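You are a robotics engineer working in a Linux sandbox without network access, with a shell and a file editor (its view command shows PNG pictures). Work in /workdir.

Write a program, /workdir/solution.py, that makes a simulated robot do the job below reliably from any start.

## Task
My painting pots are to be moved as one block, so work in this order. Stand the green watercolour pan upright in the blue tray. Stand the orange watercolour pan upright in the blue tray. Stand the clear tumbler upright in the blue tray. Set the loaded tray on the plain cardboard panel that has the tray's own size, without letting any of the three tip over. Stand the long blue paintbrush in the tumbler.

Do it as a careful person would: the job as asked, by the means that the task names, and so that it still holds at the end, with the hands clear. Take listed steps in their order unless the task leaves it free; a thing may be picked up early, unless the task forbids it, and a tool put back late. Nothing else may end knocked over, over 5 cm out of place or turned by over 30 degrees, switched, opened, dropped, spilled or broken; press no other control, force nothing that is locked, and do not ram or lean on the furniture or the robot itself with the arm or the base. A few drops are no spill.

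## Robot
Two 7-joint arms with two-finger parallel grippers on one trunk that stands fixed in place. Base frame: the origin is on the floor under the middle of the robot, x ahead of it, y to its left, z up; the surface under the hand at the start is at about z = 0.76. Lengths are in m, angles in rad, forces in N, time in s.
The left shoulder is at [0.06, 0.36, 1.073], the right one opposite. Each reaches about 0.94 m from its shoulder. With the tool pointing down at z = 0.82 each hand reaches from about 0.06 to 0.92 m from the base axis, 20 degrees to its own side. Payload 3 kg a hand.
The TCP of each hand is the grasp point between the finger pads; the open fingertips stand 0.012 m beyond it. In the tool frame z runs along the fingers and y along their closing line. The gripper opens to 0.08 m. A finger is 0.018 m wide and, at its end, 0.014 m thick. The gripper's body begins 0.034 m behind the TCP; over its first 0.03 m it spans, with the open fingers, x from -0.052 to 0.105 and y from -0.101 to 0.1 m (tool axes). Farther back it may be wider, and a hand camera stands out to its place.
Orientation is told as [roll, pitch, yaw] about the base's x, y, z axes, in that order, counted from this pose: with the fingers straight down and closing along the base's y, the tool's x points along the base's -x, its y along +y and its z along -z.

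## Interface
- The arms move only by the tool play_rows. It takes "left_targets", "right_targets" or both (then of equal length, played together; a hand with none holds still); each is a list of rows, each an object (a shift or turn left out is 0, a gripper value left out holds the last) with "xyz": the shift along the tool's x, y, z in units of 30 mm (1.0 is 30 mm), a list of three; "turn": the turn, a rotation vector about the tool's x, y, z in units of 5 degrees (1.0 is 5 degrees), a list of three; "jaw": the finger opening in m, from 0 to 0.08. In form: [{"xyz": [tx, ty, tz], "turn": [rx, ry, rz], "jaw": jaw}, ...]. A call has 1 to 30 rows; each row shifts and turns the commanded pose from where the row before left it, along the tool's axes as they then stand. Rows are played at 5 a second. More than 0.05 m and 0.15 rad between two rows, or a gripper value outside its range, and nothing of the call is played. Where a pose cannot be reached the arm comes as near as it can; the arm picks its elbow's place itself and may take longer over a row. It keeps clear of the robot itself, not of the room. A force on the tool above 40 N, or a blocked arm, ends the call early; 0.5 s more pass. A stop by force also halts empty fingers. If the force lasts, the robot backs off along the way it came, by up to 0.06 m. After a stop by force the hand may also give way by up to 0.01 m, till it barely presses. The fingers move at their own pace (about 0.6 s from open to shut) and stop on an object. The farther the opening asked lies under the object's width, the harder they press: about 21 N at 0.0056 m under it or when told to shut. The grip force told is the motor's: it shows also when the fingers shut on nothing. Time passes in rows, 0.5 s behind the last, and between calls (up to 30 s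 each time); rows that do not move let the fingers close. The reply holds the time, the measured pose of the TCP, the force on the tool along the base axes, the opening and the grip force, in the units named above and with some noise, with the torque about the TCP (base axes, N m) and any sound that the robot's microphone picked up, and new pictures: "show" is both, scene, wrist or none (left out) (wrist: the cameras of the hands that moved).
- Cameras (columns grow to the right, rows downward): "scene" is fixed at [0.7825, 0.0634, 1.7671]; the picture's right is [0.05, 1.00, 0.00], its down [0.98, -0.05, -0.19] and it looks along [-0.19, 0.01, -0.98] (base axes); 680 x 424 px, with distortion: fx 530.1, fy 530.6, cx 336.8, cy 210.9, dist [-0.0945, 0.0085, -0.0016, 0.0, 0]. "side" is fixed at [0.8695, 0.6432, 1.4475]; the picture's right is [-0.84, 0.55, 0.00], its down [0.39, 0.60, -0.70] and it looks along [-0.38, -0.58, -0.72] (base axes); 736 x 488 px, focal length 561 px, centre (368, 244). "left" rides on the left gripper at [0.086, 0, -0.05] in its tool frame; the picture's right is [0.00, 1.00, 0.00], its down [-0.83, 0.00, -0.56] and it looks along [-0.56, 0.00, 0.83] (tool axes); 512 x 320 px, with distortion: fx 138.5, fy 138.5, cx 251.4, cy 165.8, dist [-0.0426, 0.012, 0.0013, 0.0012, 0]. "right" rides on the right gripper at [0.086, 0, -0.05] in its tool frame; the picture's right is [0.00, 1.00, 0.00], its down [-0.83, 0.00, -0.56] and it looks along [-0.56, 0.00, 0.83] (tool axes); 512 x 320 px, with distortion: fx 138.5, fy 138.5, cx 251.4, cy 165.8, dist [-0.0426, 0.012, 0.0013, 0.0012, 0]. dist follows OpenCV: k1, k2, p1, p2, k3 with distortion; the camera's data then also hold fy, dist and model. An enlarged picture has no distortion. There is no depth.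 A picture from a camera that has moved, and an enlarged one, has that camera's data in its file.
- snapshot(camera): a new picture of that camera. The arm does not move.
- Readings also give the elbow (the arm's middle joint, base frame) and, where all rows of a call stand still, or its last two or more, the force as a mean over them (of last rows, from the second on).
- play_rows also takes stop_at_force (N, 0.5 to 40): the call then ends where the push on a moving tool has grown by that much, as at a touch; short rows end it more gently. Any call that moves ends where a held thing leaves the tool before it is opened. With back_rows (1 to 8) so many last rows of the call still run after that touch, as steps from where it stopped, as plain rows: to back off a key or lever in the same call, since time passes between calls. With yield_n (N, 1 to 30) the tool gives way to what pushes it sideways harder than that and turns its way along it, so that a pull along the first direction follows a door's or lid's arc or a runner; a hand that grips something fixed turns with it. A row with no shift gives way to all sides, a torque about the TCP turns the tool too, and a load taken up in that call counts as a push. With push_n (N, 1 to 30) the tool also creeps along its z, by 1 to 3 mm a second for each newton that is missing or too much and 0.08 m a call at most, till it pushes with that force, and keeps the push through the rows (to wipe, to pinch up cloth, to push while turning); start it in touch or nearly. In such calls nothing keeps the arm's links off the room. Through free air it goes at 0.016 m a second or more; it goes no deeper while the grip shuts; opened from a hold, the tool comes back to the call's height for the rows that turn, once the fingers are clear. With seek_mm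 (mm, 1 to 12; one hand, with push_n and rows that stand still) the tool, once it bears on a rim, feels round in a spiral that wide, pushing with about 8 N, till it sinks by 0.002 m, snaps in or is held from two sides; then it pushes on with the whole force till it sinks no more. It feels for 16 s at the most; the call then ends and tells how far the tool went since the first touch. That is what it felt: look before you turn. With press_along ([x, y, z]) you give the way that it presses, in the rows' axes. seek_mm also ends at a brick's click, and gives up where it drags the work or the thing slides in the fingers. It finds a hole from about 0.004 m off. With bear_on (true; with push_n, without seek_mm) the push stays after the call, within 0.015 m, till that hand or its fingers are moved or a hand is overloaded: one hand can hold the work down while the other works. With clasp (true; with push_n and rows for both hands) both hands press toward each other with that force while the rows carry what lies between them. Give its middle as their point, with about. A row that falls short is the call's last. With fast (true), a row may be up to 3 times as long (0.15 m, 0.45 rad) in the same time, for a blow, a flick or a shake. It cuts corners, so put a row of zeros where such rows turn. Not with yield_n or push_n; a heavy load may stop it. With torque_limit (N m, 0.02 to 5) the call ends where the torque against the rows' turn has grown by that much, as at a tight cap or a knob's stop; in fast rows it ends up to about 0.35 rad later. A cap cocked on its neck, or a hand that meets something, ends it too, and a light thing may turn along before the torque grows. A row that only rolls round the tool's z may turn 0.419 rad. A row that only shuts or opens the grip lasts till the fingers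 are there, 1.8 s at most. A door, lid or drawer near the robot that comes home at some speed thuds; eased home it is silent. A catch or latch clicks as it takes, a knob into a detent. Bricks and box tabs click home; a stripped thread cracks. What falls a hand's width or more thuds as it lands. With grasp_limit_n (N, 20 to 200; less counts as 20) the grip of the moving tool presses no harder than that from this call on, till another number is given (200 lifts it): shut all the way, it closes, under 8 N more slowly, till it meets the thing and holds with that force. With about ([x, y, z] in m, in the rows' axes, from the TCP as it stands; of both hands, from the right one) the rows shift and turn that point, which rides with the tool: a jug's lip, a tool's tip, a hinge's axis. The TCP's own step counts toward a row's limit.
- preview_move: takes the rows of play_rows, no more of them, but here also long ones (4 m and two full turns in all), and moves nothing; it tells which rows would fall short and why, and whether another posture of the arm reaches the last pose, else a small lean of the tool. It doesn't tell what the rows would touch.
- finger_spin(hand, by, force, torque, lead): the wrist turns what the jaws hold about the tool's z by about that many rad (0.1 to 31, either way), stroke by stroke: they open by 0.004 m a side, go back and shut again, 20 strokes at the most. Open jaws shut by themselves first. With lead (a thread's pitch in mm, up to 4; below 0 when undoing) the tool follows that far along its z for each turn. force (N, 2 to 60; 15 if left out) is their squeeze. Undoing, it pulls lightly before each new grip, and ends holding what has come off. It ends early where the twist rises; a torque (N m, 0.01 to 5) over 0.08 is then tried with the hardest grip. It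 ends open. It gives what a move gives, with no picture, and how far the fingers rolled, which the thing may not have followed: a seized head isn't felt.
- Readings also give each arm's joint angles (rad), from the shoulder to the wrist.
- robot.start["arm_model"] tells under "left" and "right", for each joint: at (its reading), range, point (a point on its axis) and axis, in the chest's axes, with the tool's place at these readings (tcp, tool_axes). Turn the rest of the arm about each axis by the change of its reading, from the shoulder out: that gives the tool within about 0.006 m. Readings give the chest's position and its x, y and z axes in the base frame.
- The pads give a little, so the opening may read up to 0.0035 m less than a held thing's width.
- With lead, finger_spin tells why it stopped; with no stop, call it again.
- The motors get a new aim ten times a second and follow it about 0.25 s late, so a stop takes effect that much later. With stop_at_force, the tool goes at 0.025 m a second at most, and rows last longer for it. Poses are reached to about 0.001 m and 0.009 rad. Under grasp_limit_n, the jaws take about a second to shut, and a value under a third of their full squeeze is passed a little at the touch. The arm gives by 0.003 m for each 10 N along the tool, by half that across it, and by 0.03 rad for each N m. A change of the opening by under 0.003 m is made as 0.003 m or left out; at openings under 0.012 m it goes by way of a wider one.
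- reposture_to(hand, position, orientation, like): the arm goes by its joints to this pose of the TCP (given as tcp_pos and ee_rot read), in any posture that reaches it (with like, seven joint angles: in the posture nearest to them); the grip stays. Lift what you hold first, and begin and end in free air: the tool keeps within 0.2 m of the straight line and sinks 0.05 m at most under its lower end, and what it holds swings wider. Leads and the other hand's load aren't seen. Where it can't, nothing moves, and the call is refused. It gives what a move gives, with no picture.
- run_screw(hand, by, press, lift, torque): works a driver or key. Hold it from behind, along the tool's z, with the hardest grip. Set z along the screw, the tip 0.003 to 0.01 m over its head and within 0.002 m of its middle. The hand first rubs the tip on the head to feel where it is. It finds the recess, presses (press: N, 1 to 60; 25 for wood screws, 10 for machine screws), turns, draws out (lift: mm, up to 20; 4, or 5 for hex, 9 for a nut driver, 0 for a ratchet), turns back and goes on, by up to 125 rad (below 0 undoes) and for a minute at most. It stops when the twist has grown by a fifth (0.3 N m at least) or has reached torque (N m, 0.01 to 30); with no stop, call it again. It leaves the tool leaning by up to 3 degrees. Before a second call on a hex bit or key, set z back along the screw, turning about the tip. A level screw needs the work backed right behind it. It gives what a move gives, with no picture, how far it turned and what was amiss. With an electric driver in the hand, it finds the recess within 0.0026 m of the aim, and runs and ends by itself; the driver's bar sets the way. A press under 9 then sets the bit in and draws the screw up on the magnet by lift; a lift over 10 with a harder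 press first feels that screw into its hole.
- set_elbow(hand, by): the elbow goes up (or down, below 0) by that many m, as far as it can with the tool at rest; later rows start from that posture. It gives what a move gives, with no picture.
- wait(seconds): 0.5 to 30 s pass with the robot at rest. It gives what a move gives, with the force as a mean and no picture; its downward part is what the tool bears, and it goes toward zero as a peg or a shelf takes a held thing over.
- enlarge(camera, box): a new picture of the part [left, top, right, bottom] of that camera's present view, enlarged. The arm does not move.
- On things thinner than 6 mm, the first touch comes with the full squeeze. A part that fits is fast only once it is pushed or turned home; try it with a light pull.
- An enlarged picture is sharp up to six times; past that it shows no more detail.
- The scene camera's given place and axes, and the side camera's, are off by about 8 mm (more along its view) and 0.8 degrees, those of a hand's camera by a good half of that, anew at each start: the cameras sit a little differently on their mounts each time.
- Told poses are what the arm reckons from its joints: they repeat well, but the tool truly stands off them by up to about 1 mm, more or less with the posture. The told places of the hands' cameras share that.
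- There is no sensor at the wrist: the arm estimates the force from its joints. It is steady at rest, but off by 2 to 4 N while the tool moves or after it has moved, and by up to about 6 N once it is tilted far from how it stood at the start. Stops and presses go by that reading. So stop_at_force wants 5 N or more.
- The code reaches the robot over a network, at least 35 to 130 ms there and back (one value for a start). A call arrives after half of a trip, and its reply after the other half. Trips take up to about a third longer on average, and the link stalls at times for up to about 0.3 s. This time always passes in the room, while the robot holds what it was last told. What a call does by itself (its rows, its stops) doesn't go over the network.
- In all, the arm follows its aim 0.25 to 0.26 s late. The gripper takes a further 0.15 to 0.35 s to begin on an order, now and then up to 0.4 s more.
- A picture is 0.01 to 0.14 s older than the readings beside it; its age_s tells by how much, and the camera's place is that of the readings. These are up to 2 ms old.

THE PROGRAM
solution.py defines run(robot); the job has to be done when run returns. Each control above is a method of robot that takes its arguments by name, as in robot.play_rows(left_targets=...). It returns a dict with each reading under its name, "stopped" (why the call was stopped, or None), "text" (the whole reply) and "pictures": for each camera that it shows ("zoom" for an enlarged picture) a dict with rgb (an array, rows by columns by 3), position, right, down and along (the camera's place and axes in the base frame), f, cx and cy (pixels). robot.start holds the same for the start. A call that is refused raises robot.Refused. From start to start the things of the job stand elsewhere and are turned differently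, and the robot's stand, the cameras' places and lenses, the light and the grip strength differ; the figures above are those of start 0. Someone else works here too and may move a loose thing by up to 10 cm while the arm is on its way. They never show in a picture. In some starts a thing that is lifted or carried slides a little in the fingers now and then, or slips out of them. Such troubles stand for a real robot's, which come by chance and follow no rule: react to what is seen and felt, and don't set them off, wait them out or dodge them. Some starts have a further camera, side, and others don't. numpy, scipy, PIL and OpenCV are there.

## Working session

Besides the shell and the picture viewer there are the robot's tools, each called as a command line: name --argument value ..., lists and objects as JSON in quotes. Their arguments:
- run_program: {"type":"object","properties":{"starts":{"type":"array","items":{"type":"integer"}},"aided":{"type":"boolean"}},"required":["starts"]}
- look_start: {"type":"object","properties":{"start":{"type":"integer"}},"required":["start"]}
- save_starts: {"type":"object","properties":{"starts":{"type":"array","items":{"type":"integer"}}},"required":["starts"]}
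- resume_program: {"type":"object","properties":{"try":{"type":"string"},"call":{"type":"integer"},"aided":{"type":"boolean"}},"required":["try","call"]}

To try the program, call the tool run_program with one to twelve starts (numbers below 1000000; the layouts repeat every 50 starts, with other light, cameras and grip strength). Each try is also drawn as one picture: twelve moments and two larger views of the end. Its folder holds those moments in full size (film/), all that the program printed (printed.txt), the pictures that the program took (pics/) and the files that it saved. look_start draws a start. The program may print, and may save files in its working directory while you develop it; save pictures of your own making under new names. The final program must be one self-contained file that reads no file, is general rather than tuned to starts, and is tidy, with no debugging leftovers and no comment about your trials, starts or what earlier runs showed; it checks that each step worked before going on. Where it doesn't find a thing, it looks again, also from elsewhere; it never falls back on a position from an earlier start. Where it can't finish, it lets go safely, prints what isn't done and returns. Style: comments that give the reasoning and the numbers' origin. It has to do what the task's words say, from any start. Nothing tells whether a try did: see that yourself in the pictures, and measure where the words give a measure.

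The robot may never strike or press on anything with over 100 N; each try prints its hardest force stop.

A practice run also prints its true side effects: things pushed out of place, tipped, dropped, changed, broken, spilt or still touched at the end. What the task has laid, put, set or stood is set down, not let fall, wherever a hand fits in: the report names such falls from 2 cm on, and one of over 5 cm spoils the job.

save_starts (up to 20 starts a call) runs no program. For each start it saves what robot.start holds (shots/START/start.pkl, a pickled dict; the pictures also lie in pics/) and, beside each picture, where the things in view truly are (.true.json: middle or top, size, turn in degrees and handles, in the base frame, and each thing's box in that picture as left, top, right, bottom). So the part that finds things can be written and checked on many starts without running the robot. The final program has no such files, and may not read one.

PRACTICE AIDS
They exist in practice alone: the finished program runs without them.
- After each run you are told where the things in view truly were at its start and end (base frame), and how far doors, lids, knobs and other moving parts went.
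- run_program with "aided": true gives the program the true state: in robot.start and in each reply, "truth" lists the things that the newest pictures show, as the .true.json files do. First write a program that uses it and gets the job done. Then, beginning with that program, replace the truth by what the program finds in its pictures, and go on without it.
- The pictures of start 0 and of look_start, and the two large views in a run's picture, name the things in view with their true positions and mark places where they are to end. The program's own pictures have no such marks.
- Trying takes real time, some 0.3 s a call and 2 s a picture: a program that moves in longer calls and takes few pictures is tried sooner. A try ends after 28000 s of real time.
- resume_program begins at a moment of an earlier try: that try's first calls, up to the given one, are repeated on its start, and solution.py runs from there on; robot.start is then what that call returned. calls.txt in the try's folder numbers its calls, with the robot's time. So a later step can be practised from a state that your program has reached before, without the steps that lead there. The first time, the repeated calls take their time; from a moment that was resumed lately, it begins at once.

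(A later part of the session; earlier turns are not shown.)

run_program --starts '[40,41,42,43,44,45,46,47,48,49]' --aided false

```text
start 40: the program ran to its end; ended at 312 s after 194 calls; force stops 0; side effects: none; picture: runs/027_start40/film.png
truly, at the start (base frame, m): green watercolour pan middle [0.602, 0.214, 0.769], turned -90.0 degrees; parts tray top [0.684, 0.328, 0.764], turned 9.0 degrees; orange watercolour pan middle [0.768, 0.202, 0.769], turned -170.0 degrees; tumbler middle [0.682, -0.005, 0.802], turned -156.0 degrees; parts tray middle [0.684, 0.328, 0.775], turned 9.0 degrees; cardboard panel top [0.602, -0.38, 0.763], turned -45.0 degrees; art brush middle [0.58, -0.034, 0.765], turned 85.0 degrees; water glass top [0.682, -0.005, 0.772], turned -156.0 degrees; cardboard panel middle [0.602, -0.38, 0.761], turned -45.0 degrees; cardboard trimming middle [0.828, -0.02, 0.761], turned -82.0 degrees; cardboard strip middle [0.855, 0.39, 0.761], turned -2.0 degrees; cardboard cash card middle [0.85, 0.285, 0.761], turned -95.0 degrees; cardboard trimming middle [0.835, 0.055, 0.761], turned -102.0 degrees
truly, at the end (base frame, m): green watercolour pan middle [0.639, -0.409, 0.776], turned 69.0 degrees; parts tray top [0.603, -0.38, 0.767], turned -45.0 degrees; orange watercolour pan middle [0.593, -0.4, 0.776], turned -18.0 degrees; tumbler middle [0.585, -0.344, 0.809], turned 3.0 degrees; parts tray middle [0.603, -0.38, 0.778], turned -45.0 degrees; cardboard panel top [0.602, -0.38, 0.763], turned -45.0 degrees; art brush middle [0.619, -0.362, 0.873], turned -28.0 degrees; water glass top [0.585, -0.344, 0.779], turned 3.0 degrees; cardboard panel middle [0.602, -0.38, 0.761], turned -45.0 degrees
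truly, parts that move: springy stick end turns from 0 (shut) to 12 (open) degrees: -0 at the start, -0 to -0 on the way, -0 at the end; note flap turns from 0 (shut) to 140 (open) degrees: -0 at the start, -0 to -0 on the way, -0 at the end; confirm push button slides from 0 (shut) to 2 (open) mm: -0 at the start, -0 to -0 on the way, -0 at the end; front note roller turns from 0 (shut) to 360 (open) degrees: 0 at the start, 0 to 0 on the way, 0 at the end
Now surveying the table
Now standing the green pan in the tray
Now standing the green pan in the tray
Now standing the orange pan in the tray
Now standing the tumbler in the tray
Now setting the tray on the panel
Now standing the brush in the tumbler
Done.

start 41: the program ran to its end; ended at 268 s after 179 calls; force stops 0; side effects: none; picture: runs/027_start41/film.png
truly, at the start (base frame, m): green watercolour pan middle [0.664, 0.412, 0.769], turned 90.0 degrees; parts tray top [0.602, 0.022, 0.764], turned -94.0 degrees; orange watercolour pan middle [0.625, 0.238, 0.769], turned 170.0 degrees; tumbler middle [0.59, -0.127, 0.802], turned -47.0 degrees; parts tray middle [0.602, 0.022, 0.775], turned -94.0 degrees; cardboard panel top [0.626, -0.429, 0.763], turned -87.0 degrees; art brush middle [0.51, -0.029, 0.765], turned 98.0 degrees; water glass top [0.59, -0.127, 0.772], turned -47.0 degrees; short craft stick middle [0.805, -0.215, 0.761], turned 0.0 degrees; short bamboo peg middle [0.8, -0.245, 0.762], turned -8.0 degrees; glue rod middle [0.777, -0.295, 0.763], turned -92.0 degrees; springy stick end middle [0.819, -0.215, 0.761], turned to -0.0 degrees (shut 0.0, open 12.0); glue rod middle [0.779, -0.32, 0.763], turned -89.0 degrees; cardboard trimming middle [0.728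, -0.02, 0.761], turned -82.0 degrees; cardboard cash card middle [0.75, 0.285, 0.761], turned -95.0 degrees; confirm key middle [0.84, -0.071, 0.761], turned -61.0 degrees
truly, at the end (base frame, m): green watercolour pan middle [0.619, -0.386, 0.776], turned 98.0 degrees; parts tray top [0.625, -0.43, 0.767], turned -88.0 degrees; orange watercolour pan middle [0.648, -0.423, 0.776], turned 178.0 degrees; tumbler middle [0.616, -0.466, 0.809], turned -39.0 degrees; parts tray middle [0.625, -0.43, 0.778], turned -88.0 degrees; cardboard panel top [0.626, -0.429, 0.763], turned -87.0 degrees; art brush middle [0.616, -0.428, 0.873], turned 90.0 degrees; water glass top [0.616, -0.466, 0.779], turned -39.0 degrees; cardboard panel middle [0.626, -0.429, 0.761], turned -87.0 degrees
truly, parts that move: springy stick end turns from 0 (shut) to 12 (open) degrees: -0 at the start, -0 to -0 on the way, -0 at the end; front note roller turns from 0 (shut) to 360 (open) degrees: 0 at the start, 0 to 0 on the way, 0 at the end; confirm push button slides from 0 (shut) to 2 (open) mm: -0 at the start, -0 to -0 on the way, -0 at the end; note flap turns from 0 (shut) to 140 (open) degrees: -0 at the start, -0 to -0 on the way, -0 at the end
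Now surveying the table
Now standing the green pan in the tray
Now standing the orange pan in the tray
Now standing the tumbler in the tray
Now setting the tray on the panel
Now standing the brush in the tumbler
Now standing the brush in the tumbler
Done.

start 42: the program ran to its end; ended at 272 s after 157 calls; force stops 0; side effects: none; picture: runs/027_start42/film.png
truly, at the start (base frame, m): green watercolour pan middle [0.506, 0.254, 0.769], turned -93.0 degrees; parts tray top [0.669, 0.045, 0.764], turned -19.0 degrees; orange watercolour pan middle [0.659, 0.235, 0.769], turned 95.0 degrees; tumbler middle [0.711, -0.247, 0.802], turned 96.0 degrees; parts tray middle [0.669, 0.045, 0.775], turned -19.0 degrees; cardboard panel top [0.555, -0.213, 0.763], turned -157.0 degrees; art brush middle [0.504, 0.04, 0.765], turned -92.0 degrees; water glass top [0.711, -0.247, 0.772], turned 96.0 degrees; cardboard panel middle [0.555, -0.213, 0.761], turned -157.0 degrees; glue rod middle [0.827, -0.345, 0.763], turned -92.0 degrees; short craft stick middle [0.855, -0.265, 0.761], turned 0.0 degrees; glue rod middle [0.829, -0.37, 0.763], turned -89.0 degrees; short bamboo peg middle [0.85, -0.295, 0.762], turned -8.0 degrees; cardboard cash card middle [0.8, 0.235, 0.761], turned -95.0 degrees; cardboard trimming middle [0.778, -0.07, 0.761], turned -82.0 degrees; cardboard strip middle [0.805, 0.34, 0.761], turned -2.0 degrees
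truly, at the end (base frame, m): green watercolour pan middle [0.599, -0.2, 0.776], turned 134.0 degrees; parts tray top [0.556, -0.213, 0.767], turned -157.0 degrees; orange watercolour pan middle [0.553, -0.191, 0.776], turned -38.0 degrees; tumbler middle [0.524, -0.24, 0.809], turned -37.0 degrees; parts tray middle [0.556, -0.213, 0.778], turned -157.0 degrees; cardboard panel top [0.555, -0.213, 0.763], turned -157.0 degrees; art brush middle [0.526, -0.278, 0.873], turned -88.0 degrees; water glass top [0.524, -0.24, 0.779], turned -37.0 degrees; cardboard panel middle [0.555, -0.213, 0.761], turned -157.0 degrees
truly, parts that move: front note roller turns from 0 (shut) to 360 (open) degrees: 0 at the start, 0 to 0 on the way, 0 at the end; springy stick end turns from 0 (shut) to 12 (open) degrees: -0 at the start, -0 to -0 on the way, -0 at the end
Now surveying the table
Now standing the green pan in the tray
Now standing the orange pan in the tray
Now standing the tumbler in the tray
Now setting the tray on the panel
Now standing the brush in the tumbler
Done.

start 43: the program ran to its end; ended at 307 s after 188 calls; force stops 0; side effects: none; picture: runs/027_start43/film.png
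truly, at the start (base frame, m): green watercolour pan middle [0.664, 0.383, 0.769], turned -82.0 degrees; parts tray top [0.716, 0.052, 0.764], turned -116.0 degrees; orange watercolour pan middle [0.668, 0.276, 0.769], turned -88.0 degrees; tumbler middle [0.606, -0.166, 0.802], turned -117.0 degrees; parts tray middle [0.716, 0.052, 0.775], turned -116.0 degrees; cardboard panel top [0.728, -0.298, 0.763], turned 85.0 degrees; art brush middle [0.681, 0.225, 0.765], turned 177.0 degrees; water glass top [0.606, -0.166, 0.772], turned -117.0 degrees; cardboard panel middle [0.728, -0.298, 0.761], turned 85.0 degrees; short craft stick middle [0.905, -0.165, 0.761], turned 0.0 degrees; glue rod middle [0.877, -0.245, 0.763], turned -92.0 degrees; cardboard trimming middle [0.828, 0.03, 0.761], turned -82.0 degrees; glue rod middle [0.879, -0.27, 0.763], turned -89.0 degrees; short bamboo peg middle [0.9, -0.195, 0.762], turned -8.0 degrees; cardboard trimming middle [0.835, 0.105, 0.761], turned -102.0 degrees; springy stick end middle [0.919, -0.165, 0.761], turned to -0.0 degrees (shut 0.0, open 12.0)
truly, at the end (base frame, m): green watercolour pan middle [0.751, -0.296, 0.776], turned -82.0 degrees; parts tray top [0.729, -0.298, 0.767], turned -95.0 degrees; orange watercolour pan middle [0.729, -0.254, 0.776], turned -87.0 degrees; tumbler middle [0.714, -0.335, 0.809], turned -128.0 degrees; parts tray middle [0.729, -0.298, 0.778], turned -95.0 degrees; cardboard panel top [0.728, -0.298, 0.763], turned 85.0 degrees; art brush middle [0.713, -0.373, 0.873], turned -90.0 degrees; water glass top [0.714, -0.335, 0.779], turned -128.0 degrees
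truly, parts that move: springy stick end turns from 0 (shut) to 12 (open) degrees: -0 at the start, -0 to -0 on the way, -0 at the end; front note roller turns from 0 (shut) to 360 (open) degrees: 0 at the start, 0 to 0 on the way, 0 at the end; glue gun trigger slides from 0 (shut) to 9 (open) mm: -0 at the start, -0 to -0 on the way, -0 at the end
Now surveying the table
Now standing the green pan in the tray
Now standing the green pan in the tray
Now standing the orange pan in the tray
Now standing the tumbler in the tray
Now setting the tray on the panel
Trouble: the green pan isn't where it should be
Now finding the green pan
Now standing the brush in the tumbler
Now standing the brush in the tumbler
Done.

start 44: the program ran to its end; ended at 241 s after 159 calls; force stops 0; side effects: none; picture: runs/027_start44/film.png
truly, at the start (base frame, m): green watercolour pan middle [0.656, 0.487, 0.769], turned -174.0 degrees; parts tray top [0.712, 0.146, 0.764], turned -88.0 degrees; orange watercolour pan middle [0.653, 0.324, 0.769], turned -179.0 degrees; tumbler middle [0.672, -0.134, 0.802], turned -4.0 degrees; parts tray middle [0.712, 0.146, 0.775], turned -88.0 degrees; cardboard panel top [0.624, -0.285, 0.763], turned -173.0 degrees; art brush middle [0.499, -0.036, 0.765], turned -87.0 degrees; water glass top [0.672, -0.134, 0.772], turned -4.0 degrees; cardboard trimming middle [0.778, -0.02, 0.761], turned -82.0 degrees; cardboard panel middle [0.624, -0.285, 0.761], turned -173.0 degrees; short craft stick middle [0.855, -0.215, 0.761], turned 0.0 degrees; short bamboo peg middle [0.85, -0.245, 0.762], turned -8.0 degrees; springy stick end middle [0.869, -0.215, 0.761], turned to -0.0 degrees (shut 0.0, open 12.0); cardboard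 trimming middle [0.785, 0.055, 0.761], turned -102.0 degrees; glue rod middle [0.827, -0.295, 0.763], turned -92.0 degrees; confirm key middle [0.89, -0.071, 0.761], turned -61.0 degrees
truly, at the end (base frame, m): green watercolour pan middle [0.578, -0.286, 0.776], turned 98.0 degrees; parts tray top [0.627, -0.285, 0.767], turned -173.0 degrees; orange watercolour pan middle [0.623, -0.307, 0.776], turned 92.0 degrees; tumbler middle [0.661, -0.269, 0.809], turned -93.0 degrees; parts tray middle [0.627, -0.285, 0.778], turned -173.0 degrees; cardboard panel top [0.624, -0.285, 0.763], turned -173.0 degrees; art brush middle [0.657, -0.307, 0.873], turned -94.0 degrees; water glass top [0.661, -0.269, 0.779], turned -93.0 degrees; cardboard panel middle [0.624, -0.285, 0.761], turned -173.0 degrees
truly, parts that move: springy stick end turns from 0 (shut) to 12 (open) degrees: -0 at the start, -0 to -0 on the way, -0 at the end; front note roller turns from 0 (shut) to 360 (open) degrees: 0 at the start, 0 to 0 on the way, 0 at the end; note flap turns from 0 (shut) to 140 (open) degrees: -0 at the start, -0 to -0 on the way, -0 at the end
Now surveying the table
Now standing the green pan in the tray
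Now standing the orange pan in the tray
Now standing the tumbler in the tray
Now setting the tray on the panel
Now standing the brush in the tumbler
Done.

start 45: the program ran to its end; ended at 240 s after 156 calls; force stops 0; side effects: none; picture: runs/027_start45/film.png
truly, at the start (base frame, m): green watercolour pan middle [0.65, 0.417, 0.769], turned -5.0 degrees; parts tray top [0.69, 0.15, 0.764], turned 0.0 degrees; orange watercolour pan middle [0.673, 0.242, 0.769], turned -3.0 degrees; tumbler middle [0.691, 0.018, 0.802], turned -62.0 degrees; parts tray middle [0.69, 0.15, 0.775], turned 0.0 degrees; cardboard panel top [0.604, -0.277, 0.763], turned -120.0 degrees; art brush middle [0.549, 0.036, 0.765], turned 68.0 degrees; water glass top [0.691, 0.018, 0.772], turned -62.0 degrees; cardboard panel middle [0.604, -0.277, 0.761], turned -120.0 degrees; short craft stick middle [0.855, -0.165, 0.761], turned 0.0 degrees; glue rod middle [0.827, -0.245, 0.763], turned -92.0 degrees; short bamboo peg middle [0.85, -0.195, 0.762], turned -8.0 degrees; cardboard trimming middle [0.778, 0.03, 0.761], turned -82.0 degrees; springy stick end middle [0.869, -0.165, 0.761], turned to -0.0 degrees (shut 0.0, open 12.0); glue rod middle [0.829, -0.27, 0.763], turned -89.0 degrees; confirm key middle [0.89, -0.021, 0.761], turned -61.0 degrees
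truly, at the end (base frame, m): green watercolour pan middle [0.623, -0.237, 0.776], turned -124.0 degrees; parts tray top [0.605, -0.277, 0.767], turned -120.0 degrees; orange watercolour pan middle [0.625, -0.282, 0.776], turned -123.0 degrees; tumbler middle [0.574, -0.304, 0.809], turned 178.0 degrees; parts tray middle [0.605, -0.277, 0.778], turned -120.0 degrees; cardboard panel top [0.604, -0.277, 0.763], turned -120.0 degrees; art brush middle [0.611, -0.314, 0.873], turned -15.0 degrees; water glass top [0.574, -0.304, 0.779], turned 178.0 degrees; cardboard panel middle [0.604, -0.277, 0.761], turned -120.0 degrees
truly, parts that move: springy stick end turns from 0 (shut) to 12 (open) degrees: -0 at the start, -0 to -0 on the way, -0 at the end; note flap turns from 0 (shut) to 140 (open) degrees: -0 at the start, -0 to -0 on the way, -0 at the end
Now surveying the table
Now standing the green pan in the tray
Now standing the orange pan in the tray
Now standing the tumbler in the tray
Now setting the tray on the panel
Now standing the brush in the tumbler
Done.

start 46: the program ran to its end; ended at 287 s after 185 calls; force stops 0; side effects: none; picture: runs/027_start46/film.png
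truly, at the start (base frame, m): green watercolour pan middle [0.627, 0.436, 0.769], turned 11.0 degrees; parts tray top [0.679, 0.174, 0.764], turned 46.0 degrees; orange watercolour pan middle [0.58, 0.33, 0.769], turned -90.0 degrees; tumbler middle [0.714, -0.236, 0.802], turned -10.0 degrees; parts tray middle [0.679, 0.174, 0.775], turned 46.0 degrees; cardboard panel top [0.637, -0.397, 0.763], turned -150.0 degrees; art brush middle [0.557, 0.139, 0.765], turned -85.0 degrees; water glass top [0.714, -0.236, 0.772], turned -10.0 degrees; cardboard panel middle [0.637, -0.397, 0.761], turned -150.0 degrees; glue rod middle [0.827, -0.245, 0.763], turned -92.0 degrees; glue rod middle [0.829, -0.27, 0.763], turned -89.0 degrees; cardboard cash card middle [0.8, 0.335, 0.761], turned -95.0 degrees; short craft stick middle [0.855, -0.165, 0.761], turned 0.0 degrees; short bamboo peg middle [0.85, -0.195, 0.762], turned -8.0 degrees; sanding block middle [0.795, -0.42, 0.775], turned -88.0 degrees; cardboard strip middle [0.805, 0.44, 0.761], turned -2.0 degrees
truly, at the end (base frame, m): green watercolour pan middle [0.678, -0.377, 0.776], turned 11.0 degrees; parts tray top [0.637, -0.397, 0.767], turned 30.0 degrees; orange watercolour pan middle [0.631, -0.376, 0.776], turned -95.0 degrees; tumbler middle [0.612, -0.428, 0.809], turned -16.0 degrees; parts tray middle [0.637, -0.397, 0.778], turned 30.0 degrees; cardboard panel top [0.637, -0.397, 0.763], turned -150.0 degrees; art brush middle [0.609, -0.466, 0.873], turned -93.0 degrees; water glass top [0.612, -0.428, 0.779], turned -16.0 degrees; cardboard panel middle [0.637, -0.397, 0.761], turned -150.0 degrees
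truly, parts that move: springy stick end turns from 0 (shut) to 12 (open) degrees: -0 at the start, -0 to -0 on the way, -0 at the end; note flap turns from 0 (shut) to 140 (open) degrees: -0 at the start, -0 to -0 on the way, -0 at the end; front note roller turns from 0 (shut) to 360 (open) degrees: 0 at the start, 0 to 0 on the way, 0 at the end; confirm push button slides from 0 (shut) to 2 (open) mm: -0 at the start, -0 to -0 on the way, -0 at the end; glue gun trigger slides from 0 (shut) to 9 (open) mm: -0 at the start, -0 to -0 on the way, -0 at the end
Now surveying the table
Now standing the green pan in the tray
Now standing the green pan in the tray
Now standing the orange pan in the tray
Now standing the tumbler in the tray
Now setting the tray on the panel
Now standing the brush in the tumbler
Done.

start 47: the program ran to its end; ended at 63 s after 15 calls; force stops 0; side effects: none; picture: runs/027_start47/film.png
truly, at the start (base frame, m): green watercolour pan middle [0.648, 0.23, 0.769], turned 176.0 degrees; parts tray top [0.681, 0.076, 0.764], turned 111.0 degrees; orange watercolour pan middle [0.706, 0.367, 0.769], turned 96.0 degrees; tumbler middle [0.704, -0.244, 0.802], turned 137.0 degrees; parts tray middle [0.681, 0.076, 0.775], turned 111.0 degrees; cardboard panel top [0.662, -0.53, 0.763], turned 74.0 degrees; art brush middle [0.578, -0.186, 0.765], turned 80.0 degrees; water glass top [0.704, -0.244, 0.772], turned 137.0 degrees; cardboard panel middle [0.662, -0.53, 0.761], turned 74.0 degrees; cardboard cash card middle [0.8, 0.235, 0.761], turned -95.0 degrees; cardboard cash card middle [0.815, 0.125, 0.761], turned -82.0 degrees; cardboard trimming middle [0.785, 0.005, 0.761], turned -102.0 degrees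; glue rod middle [0.827, -0.345, 0.763], turned -92.0 degrees; cardboard trimming middle [0.82, 0.035, 0.761], turned -55.0 degrees; short craft stick middle [0.855, -0.265, 0.761], turned 0.0 degrees; glue rod middle [0.829, -0.37, 0.763], turned -89.0 degrees
truly, at the end (base frame, m): green watercolour pan middle [0.648, 0.23, 0.769], turned 176.0 degrees; parts tray top [0.681, 0.076, 0.764], turned 111.0 degrees; orange watercolour pan middle [0.706, 0.367, 0.769], turned 96.0 degrees; tumbler middle [0.704, -0.244, 0.802], turned 137.0 degrees; parts tray middle [0.681, 0.076, 0.775], turned 111.0 degrees; cardboard panel top [0.662, -0.53, 0.763], turned 74.0 degrees; art brush middle [0.578, -0.186, 0.765], turned 80.0 degrees; water glass top [0.704, -0.244, 0.772], turned 137.0 degrees; cardboard panel middle [0.662, -0.53, 0.761], turned 74.0 degrees
truly, parts that move: front note roller turns from 0 (shut) to 360 (open) degrees: 0 at the start, 0 to 0 on the way, 0 at the end; springy stick end turns from 0 (shut) to 12 (open) degrees: -0 at the start, -0 to -0 on the way, -0 at the end
Now surveying the table
Now standing the green pan in the tray
Trouble: there's no spot for the tray from which the job can go on
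Now standing the green pan in the tray
Trouble: there's no spot for the tray from which the job can go on
Now standing the green pan in the tray
Trouble: there's no spot for the tray from which the job can go on
Now standing the green pan in the tray
Trouble: there's no spot for the tray from which the job can go on
Now standing the green pan in the tray
Trouble: there's no spot for the tray from which the job can go on
Now standing the green pan in the tray
Trouble: there's no spot for the tray from which the job can go on
Now standing the green pan in the tray
Trouble: there's no spot for the tray from which the job can go on
Now standing the green pan in the tray
Trouble: there's no spot for the tray from which the job can go on
Not done: standing the green pan in the tray, standing the orange pan in the tray, standing the tumbler in the tray, setting the tray on the panel, standing the brush in the tumbler

start 48: the program ran to its end; ended at 236 s after 149 calls; force stops 0; side effects: none; picture: runs/027_start48/film.png
truly, at the start (base frame, m): green watercolour pan middle [0.473, 0.389, 0.769], turned 92.0 degrees; parts tray top [0.63, 0.119, 0.764], turned 50.0 degrees; orange watercolour pan middle [0.572, 0.432, 0.769], turned -171.0 degrees; tumbler middle [0.612, -0.047, 0.802], turned 117.0 degrees; parts tray middle [0.63, 0.119, 0.775], turned 50.0 degrees; cardboard panel top [0.504, -0.241, 0.763], turned -128.0 degrees; art brush middle [0.5, 0.05, 0.765], turned -90.0 degrees; water glass top [0.612, -0.047, 0.772], turned 117.0 degrees; cardboard trimming middle [0.728, -0.02, 0.761], turned -82.0 degrees; short craft stick middle [0.805, -0.215, 0.761], turned 0.0 degrees; confirm key middle [0.84, -0.071, 0.761],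 turned -61.0 degrees; springy stick end middle [0.819, -0.215, 0.761], turned to -0.0 degrees (shut 0.0, open 12.0); short bamboo peg middle [0.8, -0.245, 0.762], turned -8.0 degrees; cardboard keypad middle [0.839, -0.04, 0.761], turned -61.0 degrees; cardboard trimming middle [0.735, 0.055, 0.761], turned -102.0 degrees; glue rod middle [0.777, -0.295, 0.763], turned -92.0 degrees
truly, at the end (base frame, m): green watercolour pan middle [0.531, -0.201, 0.776], turned 95.0 degrees; parts tray top [0.504, -0.241, 0.767], turned 52.0 degrees; orange watercolour pan middle [0.526, -0.249, 0.776], turned -172.0 degrees; tumbler middle [0.473, -0.264, 0.809], turned 121.0 degrees; parts tray middle [0.504, -0.241, 0.778], turned 52.0 degrees; cardboard panel top [0.504, -0.241, 0.763], turned -128.0 degrees; art brush middle [0.477, -0.302, 0.873], turned -86.0 degrees; water glass top [0.473, -0.264, 0.779], turned 121.0 degrees; cardboard panel middle [0.504, -0.241, 0.761], turned -128.0 degrees
truly, parts that move: springy stick end turns from 0 (shut) to 12 (open) degrees: -0 at the start, -0 to -0 on the way, -0 at the end; confirm push button slides from 0 (shut) to 2 (open) mm: -0 at the start, -0 to -0 on the way, -0 at the end
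Now surveying the table
Now standing the green pan in the tray
Now standing the orange pan in the tray
Now standing the tumbler in the tray
Now setting the tray on the panel
Now standing the brush in the tumbler
Done.

start 49: the program ran to its end; ended at 314 s after 187 calls; force stops 0; side effects: none; picture: runs/027_start49/film.png
truly, at the start (base frame, m): green watercolour pan middle [0.733, 0.256, 0.769], turned 2.0 degrees; parts tray top [0.719, 0.094, 0.764], turned 93.0 degrees; orange watercolour pan middle [0.633, 0.523, 0.769], turned -98.0 degrees; tumbler middle [0.65, -0.05, 0.802], turned 99.0 degrees; parts tray middle [0.719, 0.094, 0.775], turned 93.0 degrees; cardboard panel top [0.648, -0.424, 0.763], turned 53.0 degrees; art brush middle [0.556, 0.123, 0.765], turned 75.0 degrees; water glass top [0.65, -0.05, 0.772], turned 99.0 degrees; cardboard panel middle [0.648, -0.424, 0.761], turned 53.0 degrees; cardboard trimming middle [0.778, -0.02, 0.761], turned -82.0 degrees; short craft stick middle [0.855, -0.215, 0.761], turned 0.0 degrees
truly, at the end (base frame, m): green watercolour pan middle [0.678, -0.389, 0.776], turned 140.0 degrees; parts tray top [0.648, -0.425, 0.767], turned -127.0 degrees; orange watercolour pan middle [0.633, -0.406, 0.776], turned 39.0 degrees; tumbler middle [0.634, -0.461, 0.809], turned -126.0 degrees; parts tray middle [0.648, -0.425, 0.778], turned -127.0 degrees; cardboard panel top [0.648, -0.424, 0.763], turned 53.0 degrees; art brush middle [0.653, -0.493, 0.873], turned -59.0 degrees; water glass top [0.634, -0.461, 0.779], turned -126.0 degrees; cardboard panel middle [0.648, -0.424, 0.761], turned 53.0 degrees
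truly, parts that move: springy stick end turns from 0 (shut) to 12 (open) degrees: -0 at the start, -0 to -0 on the way, -0 at the end; confirm push button slides from 0 (shut) to 2 (open) mm: -0 at the start, -0 to -0 on the way, -0 at the end; front note roller turns from 0 (shut) to 360 (open) degrees: 0 at the start, 0 to 0 on the way, 0 at the end; note flap turns from 0 (shut) to 140 (open) degrees: -0 at the start, -0 to -0 on the way, -0 at the end; glue gun switch slides from 0 (shut) to 7 (open) mm: -0 at the start, -0 to -0 on the way, -0 at the end
Now surveying the table
Now finding the tumbler
Now standing the green pan in the tray
Now standing the orange pan in the tray
Now standing the tumbler in the tray
Now setting the tray on the panel
Now standing the brush in the tumbler
Now standing the brush in the tumbler
Done.
```

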